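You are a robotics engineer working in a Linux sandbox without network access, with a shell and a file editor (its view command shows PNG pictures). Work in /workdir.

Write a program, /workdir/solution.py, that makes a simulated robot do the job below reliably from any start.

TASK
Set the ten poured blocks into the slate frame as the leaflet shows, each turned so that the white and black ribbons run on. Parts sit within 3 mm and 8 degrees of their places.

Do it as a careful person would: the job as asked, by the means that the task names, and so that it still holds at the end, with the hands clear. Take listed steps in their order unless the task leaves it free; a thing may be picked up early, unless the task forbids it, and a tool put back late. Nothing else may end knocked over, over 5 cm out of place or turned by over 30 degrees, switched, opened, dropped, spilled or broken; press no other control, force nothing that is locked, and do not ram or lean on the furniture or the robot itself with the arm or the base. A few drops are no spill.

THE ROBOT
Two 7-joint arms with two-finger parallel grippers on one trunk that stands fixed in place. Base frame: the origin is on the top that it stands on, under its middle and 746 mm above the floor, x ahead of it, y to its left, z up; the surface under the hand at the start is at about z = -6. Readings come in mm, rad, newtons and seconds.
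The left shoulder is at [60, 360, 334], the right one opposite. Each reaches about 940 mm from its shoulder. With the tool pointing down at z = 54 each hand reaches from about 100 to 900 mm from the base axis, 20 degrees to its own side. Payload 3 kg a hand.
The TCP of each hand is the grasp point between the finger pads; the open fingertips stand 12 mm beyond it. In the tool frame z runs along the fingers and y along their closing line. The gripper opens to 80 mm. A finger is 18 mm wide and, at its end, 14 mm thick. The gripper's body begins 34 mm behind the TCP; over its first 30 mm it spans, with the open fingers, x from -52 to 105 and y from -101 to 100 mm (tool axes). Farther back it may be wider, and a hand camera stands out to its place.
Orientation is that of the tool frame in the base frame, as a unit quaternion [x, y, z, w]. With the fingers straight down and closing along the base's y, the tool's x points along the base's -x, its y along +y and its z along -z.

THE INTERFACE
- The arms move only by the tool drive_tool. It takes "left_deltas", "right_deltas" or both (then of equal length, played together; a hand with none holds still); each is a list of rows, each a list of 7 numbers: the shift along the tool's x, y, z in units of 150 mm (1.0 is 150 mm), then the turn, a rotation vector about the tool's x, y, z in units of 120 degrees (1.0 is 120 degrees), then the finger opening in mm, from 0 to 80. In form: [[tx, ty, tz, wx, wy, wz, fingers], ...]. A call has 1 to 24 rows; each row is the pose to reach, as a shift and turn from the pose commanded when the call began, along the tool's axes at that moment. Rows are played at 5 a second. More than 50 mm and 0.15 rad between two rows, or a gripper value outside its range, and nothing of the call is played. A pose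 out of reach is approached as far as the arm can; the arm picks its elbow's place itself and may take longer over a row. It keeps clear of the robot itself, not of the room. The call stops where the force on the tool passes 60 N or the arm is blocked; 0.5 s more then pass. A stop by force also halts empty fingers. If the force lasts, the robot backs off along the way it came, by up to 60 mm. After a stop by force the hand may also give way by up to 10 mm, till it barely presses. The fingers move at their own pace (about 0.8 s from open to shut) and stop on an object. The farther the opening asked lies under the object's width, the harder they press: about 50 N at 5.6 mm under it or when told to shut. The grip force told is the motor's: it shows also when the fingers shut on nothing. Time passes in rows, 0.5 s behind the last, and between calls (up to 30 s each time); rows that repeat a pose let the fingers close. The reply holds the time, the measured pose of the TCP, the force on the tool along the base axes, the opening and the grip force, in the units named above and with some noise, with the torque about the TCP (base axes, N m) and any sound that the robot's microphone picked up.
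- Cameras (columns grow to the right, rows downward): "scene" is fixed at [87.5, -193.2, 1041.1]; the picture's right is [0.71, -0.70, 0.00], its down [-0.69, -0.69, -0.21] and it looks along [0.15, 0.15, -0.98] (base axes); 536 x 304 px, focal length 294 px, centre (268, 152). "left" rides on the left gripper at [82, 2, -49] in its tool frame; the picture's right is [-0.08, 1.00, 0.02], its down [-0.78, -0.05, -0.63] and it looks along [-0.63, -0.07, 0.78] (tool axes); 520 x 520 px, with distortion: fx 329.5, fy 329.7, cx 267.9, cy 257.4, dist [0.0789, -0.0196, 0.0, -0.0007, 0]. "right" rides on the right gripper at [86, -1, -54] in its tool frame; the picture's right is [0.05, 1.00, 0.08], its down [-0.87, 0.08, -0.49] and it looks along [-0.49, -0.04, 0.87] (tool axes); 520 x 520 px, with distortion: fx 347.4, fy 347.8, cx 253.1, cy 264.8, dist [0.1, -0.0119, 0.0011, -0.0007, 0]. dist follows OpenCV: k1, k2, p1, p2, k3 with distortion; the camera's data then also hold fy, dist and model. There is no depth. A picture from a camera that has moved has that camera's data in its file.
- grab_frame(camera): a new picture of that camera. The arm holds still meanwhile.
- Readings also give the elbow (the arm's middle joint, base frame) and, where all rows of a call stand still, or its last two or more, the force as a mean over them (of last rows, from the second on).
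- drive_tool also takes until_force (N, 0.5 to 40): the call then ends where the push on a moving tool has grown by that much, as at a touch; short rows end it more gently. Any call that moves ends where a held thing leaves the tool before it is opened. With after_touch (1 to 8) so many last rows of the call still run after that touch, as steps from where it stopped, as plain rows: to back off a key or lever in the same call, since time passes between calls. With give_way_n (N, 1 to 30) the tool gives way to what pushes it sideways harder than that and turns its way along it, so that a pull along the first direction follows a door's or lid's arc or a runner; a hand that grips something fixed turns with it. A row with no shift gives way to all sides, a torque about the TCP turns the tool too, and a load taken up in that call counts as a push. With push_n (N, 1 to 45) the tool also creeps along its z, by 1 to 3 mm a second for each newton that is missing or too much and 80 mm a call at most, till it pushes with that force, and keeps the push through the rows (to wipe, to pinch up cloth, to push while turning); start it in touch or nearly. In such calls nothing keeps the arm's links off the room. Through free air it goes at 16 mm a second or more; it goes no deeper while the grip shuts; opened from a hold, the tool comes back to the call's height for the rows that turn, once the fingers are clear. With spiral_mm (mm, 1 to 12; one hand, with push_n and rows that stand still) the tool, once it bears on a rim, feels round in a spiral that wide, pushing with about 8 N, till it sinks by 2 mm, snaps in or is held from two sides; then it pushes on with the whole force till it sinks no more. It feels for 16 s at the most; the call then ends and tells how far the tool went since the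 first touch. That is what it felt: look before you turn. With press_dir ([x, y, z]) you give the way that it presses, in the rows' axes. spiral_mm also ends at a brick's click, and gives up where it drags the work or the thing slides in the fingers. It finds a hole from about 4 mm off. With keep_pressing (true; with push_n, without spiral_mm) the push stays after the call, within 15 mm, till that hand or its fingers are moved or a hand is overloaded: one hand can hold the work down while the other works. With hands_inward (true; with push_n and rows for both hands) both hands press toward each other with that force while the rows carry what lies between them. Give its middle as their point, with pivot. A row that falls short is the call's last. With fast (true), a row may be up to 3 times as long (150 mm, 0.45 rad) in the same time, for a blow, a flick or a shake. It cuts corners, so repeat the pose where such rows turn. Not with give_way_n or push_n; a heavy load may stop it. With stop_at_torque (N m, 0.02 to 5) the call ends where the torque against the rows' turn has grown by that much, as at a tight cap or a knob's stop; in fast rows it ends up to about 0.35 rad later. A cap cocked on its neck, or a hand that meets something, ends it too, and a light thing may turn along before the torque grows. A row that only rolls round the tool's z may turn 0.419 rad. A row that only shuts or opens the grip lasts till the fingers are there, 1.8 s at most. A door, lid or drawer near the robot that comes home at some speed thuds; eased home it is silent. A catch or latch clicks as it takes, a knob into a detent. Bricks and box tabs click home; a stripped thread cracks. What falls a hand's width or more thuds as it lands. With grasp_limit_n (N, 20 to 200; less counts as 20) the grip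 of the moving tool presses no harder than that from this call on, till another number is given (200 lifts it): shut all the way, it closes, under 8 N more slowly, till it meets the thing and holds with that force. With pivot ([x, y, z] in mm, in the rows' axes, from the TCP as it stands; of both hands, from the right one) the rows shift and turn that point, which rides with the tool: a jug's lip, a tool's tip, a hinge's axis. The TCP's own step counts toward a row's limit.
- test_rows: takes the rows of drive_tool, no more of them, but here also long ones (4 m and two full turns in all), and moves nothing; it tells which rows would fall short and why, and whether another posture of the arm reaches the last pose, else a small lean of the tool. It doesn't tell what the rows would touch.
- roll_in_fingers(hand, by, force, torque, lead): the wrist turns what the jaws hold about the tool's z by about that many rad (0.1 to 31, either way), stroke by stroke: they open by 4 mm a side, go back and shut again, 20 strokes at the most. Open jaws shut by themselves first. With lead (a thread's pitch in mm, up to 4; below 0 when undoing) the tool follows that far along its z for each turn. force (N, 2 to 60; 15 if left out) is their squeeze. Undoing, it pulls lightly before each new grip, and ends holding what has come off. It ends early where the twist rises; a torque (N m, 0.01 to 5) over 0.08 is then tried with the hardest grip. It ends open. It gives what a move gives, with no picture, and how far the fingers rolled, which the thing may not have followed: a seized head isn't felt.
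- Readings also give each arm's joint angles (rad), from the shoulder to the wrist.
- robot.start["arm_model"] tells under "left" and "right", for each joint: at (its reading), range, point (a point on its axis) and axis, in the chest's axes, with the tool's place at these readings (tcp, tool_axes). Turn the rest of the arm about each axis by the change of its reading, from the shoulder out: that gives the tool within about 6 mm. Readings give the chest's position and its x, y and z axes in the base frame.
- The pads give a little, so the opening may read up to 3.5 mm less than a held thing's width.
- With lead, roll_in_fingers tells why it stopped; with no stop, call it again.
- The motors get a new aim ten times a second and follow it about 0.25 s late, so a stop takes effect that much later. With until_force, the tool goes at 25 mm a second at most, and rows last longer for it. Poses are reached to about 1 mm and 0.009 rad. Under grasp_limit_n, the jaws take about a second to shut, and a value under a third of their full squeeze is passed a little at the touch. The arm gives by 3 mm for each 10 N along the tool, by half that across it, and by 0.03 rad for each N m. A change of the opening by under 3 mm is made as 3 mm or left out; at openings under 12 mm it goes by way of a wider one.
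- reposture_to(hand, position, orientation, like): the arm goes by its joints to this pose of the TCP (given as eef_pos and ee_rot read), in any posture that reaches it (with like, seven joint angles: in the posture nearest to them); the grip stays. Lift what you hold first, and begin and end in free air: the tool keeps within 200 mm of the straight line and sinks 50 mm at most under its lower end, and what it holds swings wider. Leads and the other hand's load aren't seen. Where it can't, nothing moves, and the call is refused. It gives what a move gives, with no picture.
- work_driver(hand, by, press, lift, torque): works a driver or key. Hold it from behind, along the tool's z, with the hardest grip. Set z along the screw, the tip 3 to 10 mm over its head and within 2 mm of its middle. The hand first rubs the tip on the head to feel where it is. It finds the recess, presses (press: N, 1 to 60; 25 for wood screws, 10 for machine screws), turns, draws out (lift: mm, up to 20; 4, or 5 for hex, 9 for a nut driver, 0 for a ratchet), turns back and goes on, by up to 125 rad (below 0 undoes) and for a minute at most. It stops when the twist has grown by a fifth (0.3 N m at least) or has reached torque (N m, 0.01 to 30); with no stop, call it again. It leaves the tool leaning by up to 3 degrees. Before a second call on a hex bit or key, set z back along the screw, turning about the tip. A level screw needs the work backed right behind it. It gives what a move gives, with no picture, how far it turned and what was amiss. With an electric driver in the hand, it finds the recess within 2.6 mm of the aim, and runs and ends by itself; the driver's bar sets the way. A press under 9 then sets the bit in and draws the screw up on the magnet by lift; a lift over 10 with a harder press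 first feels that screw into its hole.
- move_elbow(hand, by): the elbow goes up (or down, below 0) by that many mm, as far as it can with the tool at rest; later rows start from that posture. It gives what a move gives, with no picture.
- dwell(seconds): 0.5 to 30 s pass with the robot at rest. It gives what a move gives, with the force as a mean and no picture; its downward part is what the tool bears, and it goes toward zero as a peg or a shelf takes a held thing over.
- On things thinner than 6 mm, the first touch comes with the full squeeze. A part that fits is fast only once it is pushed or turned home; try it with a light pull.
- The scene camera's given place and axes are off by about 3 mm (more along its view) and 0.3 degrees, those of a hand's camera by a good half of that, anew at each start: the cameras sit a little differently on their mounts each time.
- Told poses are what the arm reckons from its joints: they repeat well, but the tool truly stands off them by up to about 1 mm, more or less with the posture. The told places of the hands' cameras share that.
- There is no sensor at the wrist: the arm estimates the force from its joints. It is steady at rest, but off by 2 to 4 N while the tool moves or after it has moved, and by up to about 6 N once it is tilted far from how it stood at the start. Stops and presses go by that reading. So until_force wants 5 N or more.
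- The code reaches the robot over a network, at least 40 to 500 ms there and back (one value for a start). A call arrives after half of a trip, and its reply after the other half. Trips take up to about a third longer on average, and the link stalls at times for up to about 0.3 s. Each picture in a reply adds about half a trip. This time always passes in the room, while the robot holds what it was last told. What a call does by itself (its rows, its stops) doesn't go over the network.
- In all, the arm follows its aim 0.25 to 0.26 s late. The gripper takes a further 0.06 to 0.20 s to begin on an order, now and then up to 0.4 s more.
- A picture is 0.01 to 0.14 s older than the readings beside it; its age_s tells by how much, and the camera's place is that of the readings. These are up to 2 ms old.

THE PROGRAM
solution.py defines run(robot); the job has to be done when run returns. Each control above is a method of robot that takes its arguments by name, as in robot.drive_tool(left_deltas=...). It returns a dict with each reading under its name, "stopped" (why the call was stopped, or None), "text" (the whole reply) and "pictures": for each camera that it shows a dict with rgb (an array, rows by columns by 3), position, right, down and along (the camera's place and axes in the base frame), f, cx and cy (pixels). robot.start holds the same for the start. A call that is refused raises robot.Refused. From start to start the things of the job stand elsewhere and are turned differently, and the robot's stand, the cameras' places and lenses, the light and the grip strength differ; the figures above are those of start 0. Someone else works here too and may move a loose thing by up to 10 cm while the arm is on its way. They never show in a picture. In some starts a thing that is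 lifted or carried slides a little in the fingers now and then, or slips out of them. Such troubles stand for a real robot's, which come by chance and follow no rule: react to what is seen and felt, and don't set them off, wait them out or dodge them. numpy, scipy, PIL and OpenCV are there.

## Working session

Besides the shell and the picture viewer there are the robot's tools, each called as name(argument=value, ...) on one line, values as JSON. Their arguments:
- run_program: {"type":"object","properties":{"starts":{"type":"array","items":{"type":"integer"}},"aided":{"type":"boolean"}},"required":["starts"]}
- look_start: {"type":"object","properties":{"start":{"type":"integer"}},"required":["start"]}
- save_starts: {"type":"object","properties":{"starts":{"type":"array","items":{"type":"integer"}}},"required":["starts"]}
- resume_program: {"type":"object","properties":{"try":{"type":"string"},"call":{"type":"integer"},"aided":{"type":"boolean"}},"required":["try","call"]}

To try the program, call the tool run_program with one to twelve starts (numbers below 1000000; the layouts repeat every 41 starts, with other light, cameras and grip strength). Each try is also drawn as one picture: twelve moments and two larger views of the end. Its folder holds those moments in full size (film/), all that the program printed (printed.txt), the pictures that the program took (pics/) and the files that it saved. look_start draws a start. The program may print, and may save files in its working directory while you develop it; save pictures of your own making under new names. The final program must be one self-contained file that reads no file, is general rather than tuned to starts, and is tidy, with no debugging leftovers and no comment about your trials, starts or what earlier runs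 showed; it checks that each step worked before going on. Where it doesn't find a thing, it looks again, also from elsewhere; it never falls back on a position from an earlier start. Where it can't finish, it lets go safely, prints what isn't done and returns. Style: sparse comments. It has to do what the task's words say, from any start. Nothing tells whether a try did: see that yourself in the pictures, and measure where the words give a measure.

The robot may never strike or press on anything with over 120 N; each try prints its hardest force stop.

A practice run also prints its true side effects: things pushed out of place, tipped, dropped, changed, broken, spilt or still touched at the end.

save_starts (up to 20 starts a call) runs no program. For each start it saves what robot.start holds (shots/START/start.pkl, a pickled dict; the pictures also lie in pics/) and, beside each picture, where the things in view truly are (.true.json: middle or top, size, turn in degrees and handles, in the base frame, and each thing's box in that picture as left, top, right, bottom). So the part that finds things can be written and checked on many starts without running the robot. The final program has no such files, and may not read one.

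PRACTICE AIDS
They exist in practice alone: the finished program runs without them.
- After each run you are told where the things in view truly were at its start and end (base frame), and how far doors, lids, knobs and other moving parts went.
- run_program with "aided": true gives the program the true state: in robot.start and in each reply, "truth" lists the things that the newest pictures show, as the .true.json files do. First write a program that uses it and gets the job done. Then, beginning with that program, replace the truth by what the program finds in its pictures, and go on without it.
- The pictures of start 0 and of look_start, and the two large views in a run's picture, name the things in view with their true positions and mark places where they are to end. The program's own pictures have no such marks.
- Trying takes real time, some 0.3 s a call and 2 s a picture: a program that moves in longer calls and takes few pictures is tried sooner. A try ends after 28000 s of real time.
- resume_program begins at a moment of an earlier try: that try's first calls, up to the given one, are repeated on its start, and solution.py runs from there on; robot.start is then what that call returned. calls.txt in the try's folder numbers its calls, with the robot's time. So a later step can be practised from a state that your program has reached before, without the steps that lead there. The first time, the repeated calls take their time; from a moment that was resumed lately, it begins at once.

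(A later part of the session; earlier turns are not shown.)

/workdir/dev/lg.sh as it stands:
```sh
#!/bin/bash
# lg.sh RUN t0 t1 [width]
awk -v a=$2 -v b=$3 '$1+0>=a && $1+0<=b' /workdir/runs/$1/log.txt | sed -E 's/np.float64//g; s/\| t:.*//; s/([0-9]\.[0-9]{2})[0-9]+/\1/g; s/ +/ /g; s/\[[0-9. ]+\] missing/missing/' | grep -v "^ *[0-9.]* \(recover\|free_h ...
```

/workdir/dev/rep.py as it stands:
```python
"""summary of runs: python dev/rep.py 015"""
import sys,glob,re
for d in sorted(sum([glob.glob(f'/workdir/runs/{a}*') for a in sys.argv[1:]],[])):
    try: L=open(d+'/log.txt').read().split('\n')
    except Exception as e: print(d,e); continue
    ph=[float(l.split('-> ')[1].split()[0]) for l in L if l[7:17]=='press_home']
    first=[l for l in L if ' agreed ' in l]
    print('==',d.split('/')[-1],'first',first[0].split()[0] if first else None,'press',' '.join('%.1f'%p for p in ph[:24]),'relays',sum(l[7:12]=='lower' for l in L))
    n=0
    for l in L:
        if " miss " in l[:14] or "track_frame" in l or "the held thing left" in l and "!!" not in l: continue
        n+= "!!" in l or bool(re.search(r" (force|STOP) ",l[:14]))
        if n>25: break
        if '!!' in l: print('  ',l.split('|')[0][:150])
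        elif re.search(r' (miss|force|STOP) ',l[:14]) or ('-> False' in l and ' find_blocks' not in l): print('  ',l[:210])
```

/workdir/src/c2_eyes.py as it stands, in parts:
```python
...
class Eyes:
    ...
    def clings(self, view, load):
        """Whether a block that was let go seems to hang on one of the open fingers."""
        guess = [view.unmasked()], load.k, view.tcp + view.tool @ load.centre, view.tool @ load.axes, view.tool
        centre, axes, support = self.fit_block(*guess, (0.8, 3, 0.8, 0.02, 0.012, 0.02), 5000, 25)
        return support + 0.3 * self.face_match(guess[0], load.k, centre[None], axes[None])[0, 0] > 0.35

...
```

run_program(starts=[123,124,125,126,127,129,131,132], aided=true)

```text
start 123: the program ran to its end; ended at 408 s after 278 calls; force stops 0; side effects: none; picture: runs/035_start123/film.png
truly, at the start (base frame, mm): slate frame middle [359.0, 8.0, 2.0], turned -96.0 degrees; low purple block middle [353.0, 318.0, 2.0], turned -106.0 degrees; tall purple block middle [86.0, -169.0, 9.0], turned 106.0 degrees; tall blue block middle [495.0, 5.0, 9.0], turned -135.0 degrees; low blue block middle [237.0, -7.0, 2.0], turned 143.0 degrees; low green block middle [241.0, 128.0, 2.0], turned 9.0 degrees; tall green block middle [449.0, 334.0, 9.0], turned -112.0 degrees; tall yellow block middle [174.0, -270.0, 9.0], turned -21.0 degrees; low yellow block middle [413.0, -225.0, 2.0], turned -139.0 degrees; low red block middle [145.0, -51.0, 2.0], turned -16.0 degrees; tall red block middle [175.0, 262.0, 9.0], turned 53.0 degrees; leaflet middle [640.0, -27.0, 132.0], turned -95.0 degrees
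truly, at the end (base frame, mm): slate frame middle [358.0, 6.0, 2.0], turned -95.0 degrees; low purple block middle [399.0, 104.0, 12.0], turned -95.0 degrees; tall purple block middle [349.0, 108.0, 19.0], turned -95.0 degrees; tall blue block middle [394.0, 54.0, 19.0], turned -95.0 degrees; low blue block middle [344.0, 58.0, 12.0], turned -95.0 degrees; low green block middle [390.0, 3.0, 12.0], turned -95.0 degrees; tall green block middle [339.0, 9.0, 19.0], turned -95.0 degrees; tall yellow block middle [386.0, -46.0, 19.0], turned -95.0 degrees; low yellow block middle [336.0, -42.0, 12.0], turned -95.0 degrees; low red block middle [381.0, -98.0, 12.0], turned -95.0 degrees; tall red block middle [330.0, -92.0, 19.0], turned -95.0 degrees
Setback: the low red block was not caught
All ten blocks sit in the frame as the leaflet shows.
t 408 cpu 30 pics 51

start 124: the program ran to its end; ended at 466 s after 304 calls; force stops 0; side effects: none; picture: runs/035_start124/film.png
truly, at the start (base frame, mm): slate frame middle [316.0, 31.0, -1.0], turned -92.0 degrees; low purple block middle [104.0, -243.0, -1.0], turned -137.0 degrees; tall purple block middle [191.0, -230.0, 6.0], turned -164.0 degrees; tall blue block middle [206.0, -395.0, 6.0], turned 44.0 degrees; low blue block middle [304.0, 367.0, -1.0], turned 11.0 degrees; low green block middle [394.0, -236.0, -1.0], turned 7.0 degrees; tall green block middle [193.0, 138.0, 6.0], turned -57.0 degrees; tall yellow block middle [355.0, 273.0, 6.0], turned 129.0 degrees; low yellow block middle [51.0, 216.0, -1.0], turned -153.0 degrees; low red block middle [186.0, -33.0, -1.0], turned 86.0 degrees; tall red block middle [93.0, 31.0, 6.0], turned -124.0 degrees; leaflet middle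 [573.0, 37.0, 131.0], turned -84.0 degrees
truly, at the end (base frame, mm): slate frame middle [316.0, 31.0, -1.0], turned -92.0 degrees; low purple block middle [352.0, 134.0, 10.0], turned -92.0 degrees; tall purple block middle [300.0, 136.0, 17.0], turned -92.0 degrees; tall blue block middle [350.0, 83.0, 17.0], turned -92.0 degrees; low blue block middle [299.0, 84.0, 10.0], turned -92.0 degrees; low green block middle [349.0, 30.0, 10.0], turned -92.0 degrees; tall green block middle [297.0, 32.0, 17.0], turned -92.0 degrees; tall yellow block middle [347.0, -22.0, 17.0], turned -92.0 degrees; low yellow block middle [295.0, -20.0, 10.0], turned -91.0 degrees; low red block middle [344.0, -74.0, 10.0], turned -92.0 degrees; tall red block middle [292.0, -72.0, 17.0], turned -92.0 degrees
All ten blocks sit in the frame as the leaflet shows.
t 466 cpu 27 pics 54

start 125: the program ran to its end; ended at 357 s after 251 calls; force stops 0; side effects: none; picture: runs/035_start125/film.png
truly, at the start (base frame, mm): slate frame middle [364.0, -5.0, 7.0], turned -96.0 degrees; low purple block middle [384.0, -255.0, 7.0], turned 90.0 degrees; tall purple block middle [199.0, -95.0, 15.0], turned 80.0 degrees; tall blue block middle [450.0, 247.0, 15.0], turned 19.0 degrees; low blue block middle [226.0, 150.0, 7.0], turned -131.0 degrees; low green block middle [349.0, 263.0, 7.0], turned 116.0 degrees; tall green block middle [134.0, 7.0, 15.0], turned 18.0 degrees; tall yellow block middle [220.0, 34.0, 15.0], turned -28.0 degrees; low yellow block middle [212.0, 251.0, 7.0], turned 89.0 degrees; low red block middle [479.0, -121.0, 7.0], turned -113.0 degrees; tall red block middle [281.0, -231.0, 15.0], turned -77.0 degrees; leaflet middle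 [641.0, -3.0, 135.0], turned -93.0 degrees
truly, at the end (base frame, mm): slate frame middle [365.0, -6.0, 7.0], turned -96.0 degrees; low purple block middle [413.0, 105.0, 19.0], turned -96.0 degrees; tall purple block middle [356.0, 112.0, 27.0], turned -96.0 degrees; tall blue block middle [408.0, 48.0, 27.0], turned -96.0 degrees; low blue block middle [349.0, 54.0, 19.0], turned -96.0 degrees; low green block middle [402.0, -10.0, 19.0], turned -96.0 degrees; tall green block middle [344.0, -5.0, 27.0], turned -97.0 degrees; tall yellow block middle [394.0, -67.0, 27.0], turned -96.0 degrees; low yellow block middle [337.0, -61.0, 19.0], turned -97.0 degrees; low red block middle [388.0, -126.0, 19.0], turned -97.0 degrees; tall red block middle [331.0, -119.0, 27.0], turned -96.0 degrees
All ten blocks sit in the frame as the leaflet shows.
t 357 cpu 21 pics 46

start 126: the program ran to its end; ended at 465 s after 313 calls; force stops 0; side effects: none; picture: runs/035_start126/film.png
truly, at the start (base frame, mm): slate frame middle [375.0, -84.0, 6.0], turned -92.0 degrees; low purple block middle [201.0, -147.0, 6.0], turned 68.0 degrees; tall purple block middle [219.0, -239.0, 13.0], turned 67.0 degrees; tall blue block middle [292.0, -342.0, 13.0], turned -15.0 degrees; low blue block middle [333.0, -271.0, 6.0], turned 115.0 degrees; low green block middle [182.0, 163.0, 6.0], turned -26.0 degrees; tall green block middle [461.0, 112.0, 13.0], turned -171.0 degrees; tall yellow block middle [423.0, -325.0, 13.0], turned 172.0 degrees; low yellow block middle [457.0, 234.0, 6.0], turned 126.0 degrees; low red block middle [254.0, -12.0, 6.0], turned -95.0 degrees; tall red block middle [492.0, -45.0, 13.0], turned -116.0 degrees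; leaflet middle [666.0, -35.0, 124.0], turned -90.0 degrees
truly, at the end (base frame, mm): slate frame middle [376.0, -85.0, 6.0], turned -93.0 degrees; low purple block middle [412.0, 15.0, 16.0], turned -93.0 degrees; tall purple block middle [361.0, 16.0, 23.0], turned -92.0 degrees; tall blue block middle [410.0, -36.0, 23.0], turned -92.0 degrees; low blue block middle [360.0, -33.0, 16.0], turned -92.0 degrees; low green block middle [408.0, -87.0, 16.0], turned -93.0 degrees; tall green block middle [357.0, -85.0, 23.0], turned -93.0 degrees; tall yellow block middle [405.0, -136.0, 23.0], turned -93.0 degrees; low yellow block middle [355.0, -135.0, 16.0], turned -92.0 degrees; low red block middle [402.0, -188.0, 16.0], turned -93.0 degrees; tall red block middle [353.0, -185.0, 23.0], turned -92.0 degrees
Setback: the left hand fell short: stopped in row 10 (left hand): the held thing left the tool; the commanded pose is now the measured one
All ten blocks sit in the frame as the leaflet shows.
t 465 cpu 39 pics 59

start 127: the program ran to its end; ended at 453 s after 274 calls; force stops 0; side effects: none; picture: runs/035_start127/film.png
truly, at the start (base frame, mm): slate frame middle [281.0, 92.0, 8.0], turned -98.0 degrees; low purple block middle [105.0, 1.0, 8.0], turned -9.0 degrees; tall purple block middle [151.0, 116.0, 15.0], turned 62.0 degrees; tall blue block middle [453.0, 188.0, 15.0], turned 139.0 degrees; low blue block middle [332.0, 373.0, 8.0], turned -20.0 degrees; low green block middle [474.0, -17.0, 8.0], turned -80.0 degrees; tall green block middle [400.0, 97.0, 15.0], turned 62.0 degrees; tall yellow block middle [559.0, 393.0, 15.0], turned -28.0 degrees; low yellow block middle [311.0, 278.0, 8.0], turned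 69.0 degrees; low red block middle [123.0, -80.0, 8.0], turned 57.0 degrees; tall red block middle [406.0, 533.0, 15.0], turned -146.0 degrees; leaflet middle [651.0, 104.0, 139.0], turned -97.0 degrees
truly, at the end (base frame, mm): slate frame middle [281.0, 92.0, 8.0], turned -98.0 degrees; low purple block middle [327.0, 187.0, 18.0], turned -98.0 degrees; tall purple block middle [278.0, 194.0, 25.0], turned -99.0 degrees; tall blue block middle [319.0, 137.0, 25.0], turned -98.0 degrees; low blue block middle [270.0, 144.0, 18.0], turned -99.0 degrees; low green block middle [313.0, 87.0, 18.0], turned -99.0 degrees; tall green block middle [263.0, 95.0, 25.0], turned -98.0 degrees; tall yellow block middle [305.0, 38.0, 25.0], turned -99.0 degrees; low yellow block middle [255.0, 45.0, 18.0], turned -98.0 degrees; low red block middle [298.0, -13.0, 18.0], turned -98.0 degrees; tall red block middle [249.0, -5.0, 25.0], turned -98.0 degrees
All ten blocks sit in the frame as the leaflet shows.
t 453 cpu 26 pics 50

start 129: the program ran to its end; ended at 544 s after 333 calls; force stops 0; side effects: none; picture: runs/035_start129/film.png
truly, at the start (base frame, mm): slate frame middle [350.0, 167.0, 8.0], turned -128.0 degrees; low purple block middle [304.0, 494.0, 7.0], turned -14.0 degrees; tall purple block middle [150.0, 229.0, 15.0], turned 100.0 degrees; tall blue block middle [235.0, 324.0, 15.0], turned 84.0 degrees; low blue block middle [105.0, -32.0, 7.0], turned -170.0 degrees; low green block middle [578.0, 390.0, 7.0], turned -100.0 degrees; tall green block middle [261.0, -17.0, 15.0], turned 5.0 degrees; tall yellow block middle [658.0, 332.0, 15.0], turned 158.0 degrees; low yellow block middle [555.0, 212.0, 7.0],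 turned 16.0 degrees; low red block middle [268.0, -151.0, 7.0], turned 32.0 degrees; tall red block middle [0.0, 150.0, 15.0], turned 152.0 degrees; leaflet middle [594.0, 1.0, 136.0], turned -127.0 degrees
truly, at the end (base frame, mm): slate frame middle [350.0, 167.0, 8.0], turned -127.0 degrees; low purple block middle [446.0, 234.0, 19.0], turned -128.0 degrees; tall purple block middle [401.0, 268.0, 27.0], turned -127.0 degrees; tall blue block middle [412.0, 190.0, 27.0], turned -128.0 degrees; low blue block middle [368.0, 224.0, 19.0], turned -127.0 degrees; low green block middle [378.0, 146.0, 19.0], turned -128.0 degrees; tall green block middle [335.0, 180.0, 27.0], turned -127.0 degrees; tall yellow block middle [344.0, 101.0, 27.0], turned -128.0 degrees; low yellow block middle [300.0, 134.0, 19.0], turned -127.0 degrees; low red block middle [310.0, 56.0, 19.0], turned -128.0 degrees; tall red block middle [265.0, 90.0, 27.0], turned -127.0 degrees
Setback: the left hand fell short: stopped in row 9 (left hand): the held thing left the tool; the commanded pose is now the measured one
All ten blocks sit in the frame as the leaflet shows.
t 544 cpu 66 pics 62

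start 131: the program ran to its end; ended at 438 s after 287 calls; force stops 0; side effects: none; picture: runs/035_start131/film.png
truly, at the start (base frame, mm): slate frame middle [345.0, 241.0, 2.0], turned -42.0 degrees; low purple block middle [133.0, 160.0, 2.0], turned -125.0 degrees; tall purple block middle [574.0, 518.0, 9.0], turned -16.0 degrees; tall blue block middle [254.0, -33.0, 9.0], turned 25.0 degrees; low blue block middle [234.0, 96.0, 2.0], turned -69.0 degrees; low green block middle [361.0, 507.0, 2.0], turned 70.0 degrees; tall green block middle [356.0, 53.0, 9.0], turned 122.0 degrees; tall yellow block middle [518.0, 311.0, 9.0], turned 61.0 degrees; low yellow block middle [539.0, 436.0, 2.0], turned -27.0 degrees; low red block middle [412.0, 334.0, 2.0], turned -53.0 degrees; tall red block middle [95.0, 77.0, 9.0], turned -41.0 degrees; leaflet middle [613.0, 121.0, 129.0], turned -132.0 degrees
truly, at the end (base frame, mm): slate frame middle [345.0, 241.0, 2.0], turned -42.0 degrees; low purple block middle [290.0, 336.0, 13.0], turned -42.0 degrees; tall purple block middle [255.0, 297.0, 20.0], turned -42.0 degrees; tall blue block middle [328.0, 300.0, 20.0], turned -43.0 degrees; low blue block middle [293.0, 263.0, 13.0], turned -42.0 degrees; low green block middle [366.0, 266.0, 13.0], turned -42.0 degrees; tall green block middle [332.0, 228.0, 20.0], turned -43.0 degrees; tall yellow block middle [405.0, 231.0, 20.0], turned -42.0 degrees; low yellow block middle [370.0, 192.0, 13.0], turned -42.0 degrees; low red block middle [444.0, 195.0, 13.0], turned -42.0 degrees; tall red block middle [408.0, 158.0, 20.0], turned -42.0 degrees
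Setback: the left hand fell short: stopped in row 5 (left hand): the held thing left the tool; the commanded pose is now the measured one
All ten blocks sit in the frame as the leaflet shows.
t 438 cpu 38 pics 53

start 132: the program ran to its end; ended at 419 s after 268 calls; force stops 0; side effects: none; picture: runs/035_start132/film.png
truly, at the start (base frame, mm): slate frame middle [438.0, -83.0, 6.0], turned 86.0 degrees; low purple block middle [418.0, 152.0, 6.0], turned 133.0 degrees; tall purple block middle [252.0, -332.0, 14.0], turned 6.0 degrees; tall blue block middle [292.0, 193.0, 14.0], turned -4.0 degrees; low blue block middle [454.0, 283.0, 6.0], turned -152.0 degrees; low green block middle [401.0, -356.0, 6.0], turned -29.0 degrees; tall green block middle [480.0, -287.0, 14.0], turned -76.0 degrees; tall yellow block middle [307.0, 458.0, 14.0], turned -1.0 degrees; low yellow block middle [175.0, 103.0, 6.0], turned 65.0 degrees; low red block middle [260.0, -59.0, 6.0], turned 178.0 degrees; tall red block middle [251.0, -218.0, 14.0], turned -5.0 degrees; leaflet middle [660.0, 10.0, 139.0], turned -88.0 degrees
truly, at the end (base frame, mm): slate frame middle [438.0, -83.0, 6.0], turned 86.0 degrees; low purple block middle [394.0, -197.0, 18.0], turned 87.0 degrees; tall purple block middle [452.0, -200.0, 26.0], turned 86.0 degrees; tall blue block middle [398.0, -138.0, 26.0], turned 86.0 degrees; low blue block middle [456.0, -143.0, 18.0], turned 86.0 degrees; low green block middle [402.0, -80.0, 18.0], turned 87.0 degrees; tall green block middle [459.0, -85.0, 26.0], turned 86.0 degrees; tall yellow block middle [406.0, -23.0, 26.0], turned 86.0 degrees; low yellow block middle [463.0, -27.0, 18.0], turned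 86.0 degrees; low red block middle [410.0, 35.0, 18.0], turned 86.0 degrees; tall red block middle [467.0, 31.0, 26.0], turned 87.0 degrees
All ten blocks sit in the frame as the leaflet shows.
t 419 cpu 29 pics 52
```

```bash
cd /workdir; python dev/rep.py 035; grep -c "clings.*True" runs/035*/log.txt | tr '\n' ' '; dev/lg.sh 035_start123 50 100 170 | grep "locate_block\|!!"
```

```text
== 035_start123 first 54.3 press 2.3 2.6 1.3 1.7 1.6 0.6 0.0 0.8 0.5 0.7 relays 1
     69.7 !! pick the low red block was not caught 
     99.0 clings [v18 L(8 [ 0.21  0.16 11.74] [ 0.21 -0.13 -0.11])] -> False S[0.45 0.45] 
    162.4 clings [v24 L(4 [ 0.5   0.35 12.85] [ 0.21 -0.36 -0.05])] -> False S[0.20 0.22] 
    187.2 clings [v27 L(3 [-0.55  0.21 12.45] [-0.01  0.09  0.18])] -> False S[0.16 0.19] 
    217.0 clings [v30 L(0 [ 0.08 -0.08 12.23] [ 0.01 -0.11 -0.06])] -> False S[0.29 0.30] 
    248.7 clings [v33 L(9 [ 3.35 -0.12 18.24] [ 0.05 -0.47 -0.28])] -> False S[0.35 0.37] 
    276.9 clings [v36 L(6 [ 3.97  0.05 19.12] [-0.16 -0.11 -0.23])] -> False S[0.23 0.26] 
    314.3 clings [v39 L(5 [ 0.39  0.1  16.19] [ 0.03 -0.03 -0.3 ])] -> False S[0.21 0.22] 
    337.9 clings [v42 L(2 [ 0.01 -0.04 16.29] [ 0.17 -0.25 -0.12])] -> False S[0.20 0.19] 
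    364.1 clings [v45 L(1 [ 0.11  0.28 17.  ] [ 0.17  1.5  -0.33])] -> False S[0.25 0.28] 
    393.3 clings [v48 L(1 [-0.42  0.24 16.43] [-0.41 -0.35  0.37])] -> False S[0.25 0.25] 
== 035_start124 first 53.9 press 0.9 1.2 1.8 3.4 1.9 1.3 0.8 2.0 1.4 0.6 relays 3
     81.5 clings [v15 L(8 [-2.56 -0.24 16.93] [ 0.11 -1.79  0.56])] -> False S[0.31 0.32] 
    116.8 clings [v18 L(7 [ 3.4   0.34 14.79] [ 0.11 -0.    0.22])] -> False S[0.16 0.16] 
    154.5 clings [v21 L(4 [-0.39 -0.06 12.55] [ 0.05 -0.6  -0.22])] -> False S[0.25 0.26] 
    183.6 clings [v24 L(3 [ 0.69  0.4  10.77] [-0.47 -0.26  0.3 ])] -> False S[0.34 0.35] 
    211.2 clings [v27 L(0 [-8.6   0.23 16.49] [-0.07  0.42  0.22])] -> False S[0.32 0.34] 
    242.4 clings [v30 L(0 [-0.04  0.12 12.07] [-0.27 -0.48  0.02])] -> False S[0.20 0.23] 
    283.5 clings [v33 L(9 [-5.04  0.47 11.57] [-0.1   0.78  0.14])] -> False S[0.23 0.26] 
    306.7 clings [v36 L(9 [-0.34  0.16 15.69] [0.06 1.22 0.15])] -> False S[0.13 0.13] 
    336.1 clings [v39 L(6 [ 0.49  0.13 15.7 ] [-0.01 -0.04  0.17])] -> False S[0.21 0.22] 
    373.3 clings [v43 L(5 [ 1.11  0.33 14.51] [ 0.16  0.11 -0.41])] -> False S[0.25 0.26] 
    398.2 clings [v46 L(2 [-2.65  0.27 17.48] [ 0.32  0.02 -0.02])] -> False S[0.24 0.24] 
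    423.2 clings [v49 L(2 [-0.29  0.48 16.19] [ 0.06 -0.21  0.07])] -> False S[0.27 0.28] 
    452.7 clings [v52 L(1 [ 3.67  0.57 19.53] [-0.21 -0.4  -0.  ])] -> False S[0.15 0.14] 
== 035_start125 first 49.7 press 1.9 1.2 3.3 0.9 1.3 0.5 1.3 1.1 0.9 0.9 relays 0
     68.4 clings [v15 L(8 [ 1.63  0.48 11.91] [0.01 0.61 0.06])] -> False S[0.33 0.33] 
     99.4 clings [v18 L(7 [ 1.85 -0.2  13.83] [-0.31  0.44 -0.25])] -> False S[0.20 0.20] 
    140.4 clings [v21 L(4 [ 2.04 -0.92 14.36] [-0.03  1.43 -0.25])] -> False S[0.20 0.19] 
    175.6 clings [v24 L(3 [ 0.83 -0.01 12.83] [ 0.24  0.01 -0.15])] -> False S[0.19 0.21] 
    203.1 clings [v27 L(0 [ 0.78  0.35 12.23] [ 0.14 -0.23 -0.02])] -> False S[0.22 0.23] 
    226.9 clings [v30 L(9 [ 0.24  0.7  16.89] [-0.44 -0.75  0.19])] -> False S[0.12 0.13] 
    249.9 clings [v33 L(6 [ 0.45  0.45 16.47] [-0.24  0.08 -0.07])] -> False S[0.10 0.10] 
    282.1 clings [v37 L(5 [ 3.01  0.3  19.26] [-0.1  -0.22 -0.36])] -> False S[0.27 0.26] 
    312.5 clings [v40 L(2 [ 0.83 -0.22 16.43] [-0.02 -0.63  0.16])] -> False S[0.13 0.15] 
    344.6 clings [v44 L(1 [-0.1  -0.03 17.47] [-0.03 -0.58 -0.36])] -> False S[0.18 0.19] 
== 035_start126 first 52.3 press 1.9 2.5 1.0 0.7 1.6 0.8 0.2 0.8 0.7 6.4 8.2 0.6 relays 1
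     72.8 clings [v15 L(8 [-0.1   0.64 13.01] [-0.08 -0.28  0.23])] -> False S[0.30 0.32] 
    101.1 clings [v18 L(7 [ 0.56  0.35 11.8 ] [-0.07 -0.03  0.36])] -> False S[0.21 0.22] 
    145.5 clings [v21 L(4 [ 0.89  1.02 13.3 ] [-0.2  -0.63 -0.37])] -> False S[0.39 0.39] 
    175.3 clings [v24 L(3 [ 1.44  0.06 16.73] [ 0.02 -1.22 -0.31])] -> False S[0.16 0.18] 
    216.2 clings [v27 L(0 [-0.59  0.42 12.82] [ 0.13 -0.43 -0.1 ])] -> False S[0.27 0.28] 
    251.0 clings [v30 L(9 [ 0.37 -0.25 16.57] [0.08 0.46 0.19])] -> False S[0.33 0.34] 
    276.8 clings [v33 L(6 [-0.77 -0.24 22.88] [-0.06 -0.82 -0.39])] -> False S[0.29 0.30] 
    304.4 clings [v37 L(5 [-0.36  0.99 15.93] [-0.23 -0.27  0.04])] -> False S[0.15 0.15] 
    331.7 clings [v40 L(2 [ 0.59  1.35 15.62] [ 0.    0.23 -0.16])] -> False S[0.19 0.19] 
    350.3 !! work the left hand fell short: stopped in row 10 (left hand): the held thing left the tool; the commanded pose is now the measured one 
    398.6 clings [v49 L(1 [-5.02  1.1  21.43] [ -0.09 -30.96   0.29])] -> False S[0.17 0.18] 
    453.8 clings [v57 L(1 [ 0.16  0.24 15.98] [-0.24 -0.14  0.43])] -> False S[0.31 0.31] 
== 035_start127 first 63.1 press 2.9 2.1 5.6 1.1 1.7 2.4 0.6 0.7 0.4 1.1 0.6 relays 1
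     67.8 pick [8 T(96 left [3, 0.3, 0, False] 57 False)] -> False  
    103.4 clings [v16 L(8 [-2.33  0.64 12.67] [-0.04 -0.09  0.27])] -> False S[0.16 0.20] 
    138.1 clings [v19 L(7 [ 0.6   0.12 11.5 ] [-0.3  -0.06  0.12])] -> False S[0.22 0.24] 
    177.6 clings [v23 L(4 [-0.39 -0.15 12.4 ] [-0.05 -1.4  -0.53])] -> False S[0.17 0.18] 
    209.6 clings [v26 L(3 [ 0.55 -0.29 12.36] [ 0.68 -0.35  0.17])] -> False S[0.16 0.18] 
    238.9 clings [v29 L(0 [-11.52   0.13  15.04] [-0.12  0.86  0.03])] -> False S[0.08 0.08] 
    270.5 clings [v32 L(0 [-0.24 -0.27 12.2 ] [ 0.27 -0.58  0.08])] -> False S[0.18 0.18] 
    302.1 clings [v35 L(9 [-3.02  0.4  17.39] [-0.07 -0.91  0.28])] -> False S[0.17 0.18] 
    329.3 clings [v38 L(6 [-0.95  0.26 16.92] [ 0.04 -0.45 -0.29])] -> False S[0.17 0.19] 
    362.3 clings [v41 L(5 [ 0.69 -0.16 17.5 ] [-0.31 -0.21  0.3 ])] -> False S[0.18 0.20] 
    402.7 clings [v44 L(2 [-1.48  0.27 16.99] [-0.25 -0.06 -0.19])] -> False S[0.22 0.22] 
    445.9 clings [v48 L(1 [-0.46  0.04 16.45] [-0.13 -0.7  -0.9 ])] -> False S[0.14 0.14] 
== 035_start129 first 54.8 press 1.8 6.3 0.2 2.6 2.3 2.1 0.5 0.8 0.6 0.8 1.2 relays 3
     78.6 clings [v14 L(8 [-0.78  0.24 12.32] [ 0.03 -0.08 -0.23])] -> False S[0.26 0.26] 
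    118.6 clings [v18 L(7 [-0.53  0.64 16.31] [-0.15 -0.61 -0.12])] -> False S[0.20 0.19] 
    147.3 clings [v21 L(4 [-2.49  0.92 18.68] [-0.27  1.01 -0.15])] -> False S[0.21 0.22] 
    175.6 clings [v24 L(3 [ 6.67  0.28 19.84] [ 0.05 -0.14  0.14])] -> False S[0.22 0.21] 
    202.6 clings [v27 L(3 [-2.95  0.43 13.85] [-0.2  -0.45 -0.09])] -> False S[0.36 0.37] 
    234.4 clings [v30 L(0 [11.62  0.28 18.4 ] [ 0.34  0.05 -0.88])] -> False S[0.17 0.23] 
    252.3 !! work the left hand fell short: stopped in row 9 (left hand): the held thing left the tool; the commanded pose is now the measured one 
    297.5 clings [v39 L(0 [-0.17  0.36 12.3 ] [-0.16  0.12 -0.48])] -> False S[0.25 0.27] 
    315.9 pick [9 T(114 right [0, -0.45, -14, True] 62 False)] -> False  
    330.2 pick [9 T(105 left [1, 0, 14, True] 62 False)] -> False  
    383.3 clings [v44 L(9 [-13.34   0.17   7.05] [-0.24 -0.24  0.34])] -> False S[0.21 0.24] 
    412.5 clings [v47 L(9 [-3.37  1.26 18.4 ] [ 0.13 -0.22  0.  ])] -> False S[0.22 0.22] 
    439.6 clings [v50 L(6 [-4.5   0.88 18.24] [-0.07  0.54  0.02])] -> False S[0.17 0.15] 
    471.3 clings [v54 L(5 [-3.99  0.42 19.69] [ 0.24  0.05 -0.35])] -> False S[0.28 0.29] 
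    504.1 clings [v57 L(2 [-0.25  0.17 23.27] [-0.26 -0.85 -0.32])] -> False S[0.16 0.16] 
    531.5 clings [v60 L(1 [ 2.07  0.4  18.14] [-0.64  0.03  0.4 ])] -> False S[0.26 0.27] 
== 035_start131 first 62.6 press 2.7 1.5 0.4 1.1 1.8 0.9 2.2 1.5 0.7 0.0 relays 1
     84.9 clings [v14 L(8 [ 0.6  -0.47 11.97] [ 0.17 -0.4   0.1 ])] -> False S[0.14 0.15] 
    112.3 clings [v17 L(7 [-3.76  0.06 16.21] [ 0.21 -0.64 -0.1 ])] -> False S[0.37 0.37] 
    128.9 !! work the left hand fell short: stopped in row 5 (left hand): the held thing left the tool; the commanded pose is now the measured one 
    180.4 clings [v26 L(4 [-3.48 -0.08 15.38] [ 0.26 -0.39  0.46])] -> False S[0.32 0.32] 
    204.9 clings [v29 L(3 [ 1.37 -0.78 12.62] [ 0.25 -0.19  0.19])] -> False S[0.12 0.14] 
    234.1 clings [v32 L(0 [ 0.04  0.19 12.03] [ 0.13 -0.25 -0.25])] -> False S[0.23 0.23] 
    268.0 clings [v35 L(9 [ 4.85  0.27 18.11] [-0.3  -0.06  0.03])] -> False S[0.17 0.19] 
    301.7 clings [v38 L(6 [ 1.89 -0.73 15.73] [ 0.21 -0.78  0.15])] -> False S[0.28 0.28] 
    334.6 clings [v41 L(5 [-4.61 -0.43 20.45] [ 0.18 -0.76 -0.13])] -> False S[0.29 0.29] 
    363.8 clings [v44 L(2 [-2.69 -0.77 17.73] [-0.02  0.73 -0.19])] -> False S[0.29 0.32] 
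    397.3 clings [v47 L(1 [-16.47  -0.15   7.51] [ 0.35 -0.64  0.13])] -> False S[0.29 0.31] 
    425.1 clings [v51 L(1 [-0.22 -0.09 16.45] [ 0.35 -0.25 -0.39])] -> False S[0.09 0.10] 
== 035_start132 first 89.9 press 0.4 2.2 0.8 1.1 1.6 1.4 0.6 0.5 1.4 0.1 relays 0
     74.7 find_stray [[v13 v14 v15] [294.64 521.43  -5.32   2.97   0.     0.  ]] -> False S[0.30 0.65 0.51 0.49 0.62 0.46 0.36 0.33] 
    112.7 clings [v20 L(8 [ 0.11 -0.04 18.54] [ 0.31 -2.53  0.2 ])] -> False S[0.46 0.46] 
    141.0 clings [v23 L(7 [ 1.5   0.83 11.48] [-0.44 -0.47 -0.16])] -> False S[0.18 0.21] 
    167.8 clings [v26 L(4 [ 1.27  0.21 14.11] [-0.16 -1.33 -0.21])] -> False S[0.30 0.35] 
    200.4 clings [v29 L(3 [ 0.63  0.78 12.54] [-0.3   0.44 -0.17])] -> False S[0.11 0.11] 
    244.5 clings [v32 L(0 [ 0.08  0.51 12.14] [ 0.13 -0.29  0.01])] -> False S[0.15 0.16] 
    271.3 clings [v35 L(9 [ 0.52  0.49 16.54] [0.37 1.34 0.26])] -> False S[0.24 0.27] 
    306.2 clings [v39 L(6 [ 2.74  0.27 18.2 ] [0.13 0.84 0.47])] -> False S[0.15 0.15] 
    337.4 clings [v42 L(5 [ 0.17  0.36 18.16] [-0.19  1.25 -0.28])] -> False S[0.29 0.31] 
    366.4 clings [v45 L(2 [ 0.05  0.89 16.36] [ 0.19 -0.19  0.46])] -> False S[0.15 0.16] 
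    403.4 clings [v49 L(1 [-0.31  0.08 18.59] [ 0.07 -0.55  0.21])] -> False S[0.13 0.13] 
runs/035_start123/log.txt:1 runs/035_start124/log.txt:0 runs/035_start125/log.txt:0 runs/035_start126/log.txt:0 runs/035_start127/log.txt:0 runs/035_start129/log.txt:0 runs/035_start131/log.txt:0 runs/035_start132/log.txt:0  62.5 locate_block [v13 8] -> True S[0.61 0.62] [144.33 -50.94 -7.21 -0.27 0. 0. ]err[-0.67 0.06 -0.81 0.25] tilt0
 69.7 !! pick the low red block was not caught 
 81.9 locate_block [v16 8] -> True S[0.66 0.67 0.75 0.77] [163.33 40.12 -7.62 -0.25 0. 0. ]err[ 0.33 1.12 -1.22 -0.05] tilt0
 99.0 locate_block [v18 8] -> True S[0.68 0.69 0.72 0.73 0.54 0.55 0.74 0.73] [380.82 -96.02 4.32 -1.66 0. 0. ]err[ 0.82 0.98 0.73 -0.37] tilt0
```

run_program(starts=[133,134,135,136,137,138,139,141], aided=true)

```text
start 133: the program ran to its end; ended at 715 s after 390 calls; force stops 0; side effects: none; picture: runs/036_start133/film.png
truly, at the start (base frame, mm): slate frame middle [339.0, 66.0, 5.0], turned -87.0 degrees; low purple block middle [444.0, -146.0, 4.0], turned 101.0 degrees; tall purple block middle [448.0, 301.0, 12.0], turned 90.0 degrees; tall blue block middle [311.0, 455.0, 12.0], turned -99.0 degrees; low blue block middle [468.0, 140.0, 4.0], turned 48.0 degrees; low green block middle [135.0, 255.0, 4.0], turned 168.0 degrees; tall green block middle [202.0, -25.0, 12.0], turned -31.0 degrees; tall yellow block middle [190.0, 86.0, 12.0], turned 127.0 degrees; low yellow block middle [234.0, -292.0, 4.0], turned 72.0 degrees; low red block middle [353.0, 334.0, 4.0], turned 16.0 degrees; tall red block middle [228.0, -161.0, 12.0], turned 1.0 degrees; leaflet middle [624.0, 79.0, 134.0], turned -87.0 degrees
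truly, at the end (base frame, mm): slate frame middle [339.0, 67.0, 5.0], turned -87.0 degrees; low purple block middle [369.0, 185.0, 16.0], turned -87.0 degrees; tall purple block middle [311.0, 183.0, 24.0], turned -87.0 degrees; tall blue block middle [373.0, 128.0, 24.0], turned -86.0 degrees; low blue block middle [315.0, 125.0, 16.0], turned -87.0 degrees; low green block middle [375.0, 69.0, 16.0], turned -87.0 degrees; tall green block middle [317.0, 67.0, 24.0], turned -88.0 degrees; tall yellow block middle [378.0, 11.0, 24.0], turned -87.0 degrees; low yellow block middle [320.0, 8.0, 16.0], turned -87.0 degrees; low red block middle [381.0, -48.0, 16.0], turned -87.0 degrees; tall red block middle [323.0, -50.0, 24.0], turned -87.0 degrees
Setback: the low red block is not in the fingers as it should be
Setback: the left hand fell short: stopped in row 5 (left hand): the held thing left the tool; the commanded pose is now the measured one
Setback: the left hand fell short: stopped in row 5 (left hand): the held thing left the tool; the commanded pose is now the measured one
Setback: the right hand fell short: stopped in row 1 (right hand): the held thing left the tool; the commanded pose is now the measured one
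All ten blocks sit in the frame as the leaflet shows.
t 715 cpu 58 pics 76

start 134: the program ran to its end; ended at 377 s after 257 calls; force stops 0; side effects: none; picture: runs/036_start134/film.png
truly, at the start (base frame, mm): slate frame middle [405.0, 287.0, 3.0], turned -48.0 degrees; low purple block middle [476.0, 431.0, 3.0], turned -100.0 degrees; tall purple block middle [695.0, 274.0, 10.0], turned -13.0 degrees; tall blue block middle [289.0, -62.0, 10.0], turned -43.0 degrees; low blue block middle [607.0, 157.0, 3.0], turned 154.0 degrees; low green block middle [151.0, 167.0, 3.0], turned 111.0 degrees; tall green block middle [682.0, 445.0, 10.0], turned -173.0 degrees; tall yellow block middle [282.0, 102.0, 10.0], turned -154.0 degrees; low yellow block middle [237.0, -111.0, 3.0], turned -56.0 degrees; low red block middle [621.0, 275.0, 3.0], turned -175.0 degrees; tall red block middle [515.0, 119.0, 10.0], turned 130.0 degrees; leaflet middle [625.0, -37.0, 125.0], turned -136.0 degrees
truly, at the end (base frame, mm): slate frame middle [406.0, 285.0, 3.0], turned -49.0 degrees; low purple block middle [362.0, 381.0, 13.0], turned -49.0 degrees; tall purple block middle [325.0, 349.0, 20.0], turned -48.0 degrees; tall blue block middle [397.0, 344.0, 20.0], turned -48.0 degrees; low blue block middle [359.0, 310.0, 13.0], turned -49.0 degrees; low green block middle [429.0, 306.0, 13.0], turned -49.0 degrees; tall green block middle [392.0, 273.0, 20.0], turned -49.0 degrees; tall yellow block middle [463.0, 268.0, 20.0], turned -48.0 degrees; low yellow block middle [425.0, 235.0, 13.0], turned -49.0 degrees; low red block middle [496.0, 231.0, 13.0], turned -49.0 degrees; tall red block middle [458.0, 196.0, 20.0], turned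 -49.0 degrees
All ten blocks sit in the frame as the leaflet shows.
t 377 cpu 35 pics 50

start 135: the program ran to its end; ended at 581 s after 335 calls; force stops 0; side effects: none; picture: runs/036_start135/film.png
truly, at the start (base frame, mm): slate frame middle [426.0, 23.0, 9.0], turned -86.0 degrees; low purple block middle [389.0, 291.0, 8.0], turned -154.0 degrees; tall purple block middle [177.0, 58.0, 16.0], turned 106.0 degrees; tall blue block middle [599.0, 326.0, 16.0], turned 14.0 degrees; low blue block middle [527.0, -238.0, 8.0], turned -165.0 degrees; low green block middle [290.0, 71.0, 8.0], turned 23.0 degrees; tall green block middle [191.0, -128.0, 16.0], turned 89.0 degrees; tall yellow block middle [233.0, 206.0, 16.0], turned -175.0 degrees; low yellow block middle [255.0, -358.0, 8.0], turned 125.0 degrees; low red block middle [258.0, 294.0, 8.0], turned -16.0 degrees; tall red block middle [382.0, -266.0, 16.0], turned 42.0 degrees; leaflet middle [683.0, 39.0, 121.0], turned -93.0 degrees
truly, at the end (base frame, mm): slate frame middle [426.0, 23.0, 9.0], turned -86.0 degrees; low purple block middle [454.0, 142.0, 20.0], turned -85.0 degrees; tall purple block middle [396.0, 137.0, 28.0], turned -86.0 degrees; tall blue block middle [459.0, 83.0, 28.0], turned -85.0 degrees; low blue block middle [400.0, 79.0, 20.0], turned -86.0 degrees; low green block middle [462.0, 26.0, 20.0], turned -86.0 degrees; tall green block middle [405.0, 22.0, 28.0], turned -86.0 degrees; tall yellow block middle [467.0, -32.0, 28.0], turned -85.0 degrees; low yellow block middle [410.0, -36.0, 20.0], turned -86.0 degrees; low red block middle [472.0, -91.0, 20.0], turned -86.0 degrees; tall red block middle [414.0, -94.0, 28.0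], turned -86.0 degrees
Setback: the tall green block does not go in
All ten blocks sit in the frame as the leaflet shows.
t 580 cpu 31 pics 62

start 136: the program ran to its end; ended at 424 s after 256 calls; force stops 0; side effects: none; picture: runs/036_start136/film.png
truly, at the start (base frame, mm): slate frame middle [390.0, 2.0, 8.0], turned -88.0 degrees; low purple block middle [310.0, 284.0, 8.0], turned -118.0 degrees; tall purple block middle [506.0, -67.0, 15.0], turned 56.0 degrees; tall blue block middle [291.0, -239.0, 15.0], turned -108.0 degrees; low blue block middle [202.0, 40.0, 8.0], turned -86.0 degrees; low green block middle [518.0, -241.0, 8.0], turned 177.0 degrees; tall green block middle [241.0, 199.0, 15.0], turned -18.0 degrees; tall yellow block middle [449.0, 232.0, 15.0], turned -93.0 degrees; low yellow block middle [251.0, 344.0, 8.0], turned -105.0 degrees; low red block middle [435.0, -195.0, 8.0], turned -28.0 degrees; tall red block middle [142.0, -189.0, 15.0], turned -15.0 degrees; leaflet middle [672.0, 81.0, 123.0], turned -89.0 degrees
truly, at the end (base frame, mm): slate frame middle [388.0, 1.0, 8.0], turned -88.0 degrees; low purple block middle [417.0, 105.0, 18.0], turned -88.0 degrees; tall purple block middle [366.0, 104.0, 25.0], turned -88.0 degrees; tall blue block middle [419.0, 54.0, 25.0], turned -88.0 degrees; low blue block middle [367.0, 52.0, 18.0], turned -88.0 degrees; low green block middle [421.0, 3.0, 18.0], turned -88.0 degrees; tall green block middle [369.0, 1.0, 25.0], turned -88.0 degrees; tall yellow block middle [423.0, -50.0, 25.0], turned -88.0 degrees; low yellow block middle [372.0, -50.0, 18.0], turned -88.0 degrees; low red block middle [425.0, -101.0, 18.0], turned -88.0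 degrees; tall red block middle [373.0, -103.0, 25.0], turned -88.0 degrees
All ten blocks sit in the frame as the leaflet shows.
t 424 cpu 22 pics 47

start 137: the program ran to its end; ended at 383 s after 276 calls; force stops 0; side effects: none; picture: runs/036_start137/film.png
truly, at the start (base frame, mm): slate frame middle [331.0, 251.0, 3.0], turned -24.0 degrees; low purple block middle [488.0, 312.0, 2.0], turned -179.0 degrees; tall purple block middle [237.0, -14.0, 10.0], turned -130.0 degrees; tall blue block middle [490.0, 97.0, 10.0], turned 51.0 degrees; low blue block middle [588.0, 169.0, 2.0], turned 74.0 degrees; low green block middle [513.0, 536.0, 2.0], turned 62.0 degrees; tall green block middle [603.0, 355.0, 10.0], turned 6.0 degrees; tall yellow block middle [686.0, 451.0, 10.0], turned -33.0 degrees; low yellow block middle [49.0, 133.0, 2.0], turned -143.0 degrees; low red block middle [363.0, -45.0, 2.0], turned -66.0 degrees; tall red block middle [293.0, 85.0, 10.0], turned 35.0 degrees; leaflet middle [642.0, -28.0, 133.0], turned -138.0 degrees
truly, at the end (base frame, mm): slate frame middle [331.0, 251.0, 3.0], turned -24.0 degrees; low purple block middle [251.0, 322.0, 13.0], turned -24.0 degrees; tall purple block middle [230.0, 274.0, 20.0], turned -24.0 degrees; tall blue block middle [297.0, 301.0, 20.0], turned -24.0 degrees; low blue block middle [277.0, 254.0, 13.0], turned -24.0 degrees; low green block middle [344.0, 281.0, 13.0], turned -23.0 degrees; tall green block middle [324.0, 234.0, 20.0], turned -24.0 degrees; tall yellow block middle [390.0, 260.0, 20.0], turned -24.0 degrees; low yellow block middle [370.0, 213.0, 13.0], turned -23.0 degrees; low red block middle [437.0, 240.0, 13.0], turned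 -24.0 degrees; tall red block middle [417.0, 193.0, 20.0], turned -24.0 degrees
Setback: the left hand fell short: stopped in row 4 (left hand): the held thing left the tool; the commanded pose is now the measured one
All ten blocks sit in the frame as the leaflet shows.
t 383 cpu 39 pics 53

start 138: the program ran to its end; ended at 473 s after 329 calls; force stops 0; side effects: none; picture: runs/036_start138/film.png
truly, at the start (base frame, mm): slate frame middle [477.0, 165.0, 7.0], turned -148.0 degrees; low purple block middle [562.0, 332.0, 6.0], turned 99.0 degrees; tall purple block middle [447.0, 401.0, 14.0], turned -38.0 degrees; tall blue block middle [230.0, -61.0, 14.0], turned -1.0 degrees; low blue block middle [46.0, 233.0, 6.0], turned 143.0 degrees; low green block middle [779.0, 317.0, 6.0], turned 166.0 degrees; tall green block middle [163.0, -11.0, 14.0], turned 5.0 degrees; tall yellow block middle [343.0, -13.0, 14.0], turned 105.0 degrees; low yellow block middle [196.0, 166.0, 6.0], turned 79.0 degrees; low red block middle [394.0, 356.0, 6.0], turned -132.0 degrees; tall red block middle [632.0, 260.0, 14.0], turned 20.0 degrees; leaflet middle [550.0, -61.0, 139.0], turned -138.0 degrees
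truly, at the end (base frame, mm): slate frame middle [474.0, 165.0, 7.0], turned -149.0 degrees; low purple block middle [579.0, 191.0, 17.0], turned -148.0 degrees; tall purple block middle [552.0, 235.0, 24.0], turned -149.0 degrees; tall blue block middle [535.0, 163.0, 24.0], turned -148.0 degrees; low blue block middle [508.0, 208.0, 17.0], turned -149.0 degrees; low green block middle [491.0, 137.0, 17.0], turned -149.0 degrees; tall green block middle [464.0, 182.0, 24.0], turned -148.0 degrees; tall yellow block middle [447.0, 110.0, 24.0], turned -149.0 degrees; low yellow block middle [420.0, 154.0, 17.0], turned -148.0 degrees; low red block middle [402.0, 83.0, 17.0], turned -148.0 degrees; tall red block middle [376.0, 128.0, 24.0], turned -149.0 degrees
Setback: there is no way to carry the low blue block
All ten blocks sit in the frame as the leaflet shows.
t 473 cpu 38 pics 59

start 139: the program ran to its end; ended at 418 s after 279 calls; force stops 0; side effects: none; picture: runs/036_start139/film.png
truly, at the start (base frame, mm): slate frame middle [368.0, 228.0, 2.0], turned -90.0 degrees; low purple block middle [357.0, 459.0, 1.0], turned 126.0 degrees; tall purple block middle [533.0, 23.0, 8.0], turned -87.0 degrees; tall blue block middle [489.0, 121.0, 8.0], turned 93.0 degrees; low blue block middle [243.0, 341.0, 1.0], turned -8.0 degrees; low green block middle [220.0, -138.0, 1.0], turned 134.0 degrees; tall green block middle [233.0, 519.0, 8.0], turned 164.0 degrees; tall yellow block middle [489.0, 295.0, 8.0], turned -167.0 degrees; low yellow block middle [392.0, -91.0, 1.0], turned 61.0 degrees; low red block middle [399.0, 616.0, 1.0], turned -84.0 degrees; tall red block middle [223.0, 252.0, 8.0], turned -69.0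 degrees; leaflet middle [654.0, 301.0, 128.0], turned -89.0 degrees
truly, at the end (base frame, mm): slate frame middle [369.0, 228.0, 2.0], turned -90.0 degrees; low purple block middle [400.0, 331.0, 12.0], turned -90.0 degrees; tall purple block middle [350.0, 331.0, 19.0], turned -90.0 degrees; tall blue block middle [400.0, 280.0, 19.0], turned -90.0 degrees; low blue block middle [349.0, 278.0, 12.0], turned -90.0 degrees; low green block middle [400.0, 227.0, 12.0], turned -90.0 degrees; tall green block middle [350.0, 228.0, 19.0], turned -90.0 degrees; tall yellow block middle [401.0, 177.0, 19.0], turned -90.0 degrees; low yellow block middle [350.0, 177.0, 12.0], turned -90.0 degrees; low red block middle [401.0, 125.0, 12.0], turned -90.0 degrees; tall red block middle [349.0, 125.0, 19.0], turned -90.0 degrees
Setback: there is no way to carry the tall green block
All ten blocks sit in the frame as the leaflet shows.
t 418 cpu 23 pics 49

start 141: the program ran to its end; ended at 442 s after 307 calls; force stops 0; side effects: none; picture: runs/036_start141/film.png
truly, at the start (base frame, mm): slate frame middle [317.0, 138.0, 1.0], turned -84.0 degrees; low purple block middle [171.0, 218.0, 1.0], turned -47.0 degrees; tall purple block middle [390.0, -157.0, 8.0], turned 5.0 degrees; tall blue block middle [403.0, 335.0, 8.0], turned 67.0 degrees; low blue block middle [482.0, -37.0, 1.0], turned 122.0 degrees; low green block middle [313.0, 536.0, 1.0], turned -137.0 degrees; tall green block middle [506.0, -160.0, 8.0], turned 151.0 degrees; tall yellow block middle [457.0, 156.0, 8.0], turned 54.0 degrees; low yellow block middle [137.0, 13.0, 1.0], turned -20.0 degrees; low red block middle [285.0, -112.0, 1.0], turned 82.0 degrees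; tall red block middle [117.0, 144.0, 8.0], turned -81.0 degrees; leaflet middle [633.0, 114.0, 121.0], turned -82.0 degrees
truly, at the end (base frame, mm): slate frame middle [317.0, 138.0, 1.0], turned -84.0 degrees; low purple block middle [340.0, 252.0, 12.0], turned -83.0 degrees; tall purple block middle [284.0, 247.0, 20.0], turned -83.0 degrees; tall blue block middle [346.0, 198.0, 20.0], turned -83.0 degrees; low blue block middle [290.0, 192.0, 12.0], turned -84.0 degrees; low green block middle [352.0, 142.0, 12.0], turned -84.0 degrees; tall green block middle [297.0, 136.0, 20.0], turned -84.0 degrees; tall yellow block middle [359.0, 87.0, 20.0], turned -83.0 degrees; low yellow block middle [303.0, 80.0, 12.0], turned -84.0 degrees; low red block middle [365.0, 32.0, 12.0], turned -84.0 degrees; tall red block middle [310.0, 25.0, 20.0], turned -83.0 degrees
Setback: the right hand fell short: stopped in row 9 (right hand): the held thing left the tool; the commanded pose is now the measured one
All ten blocks sit in the frame as the leaflet shows.
t 442 cpu 37 pics 59
```

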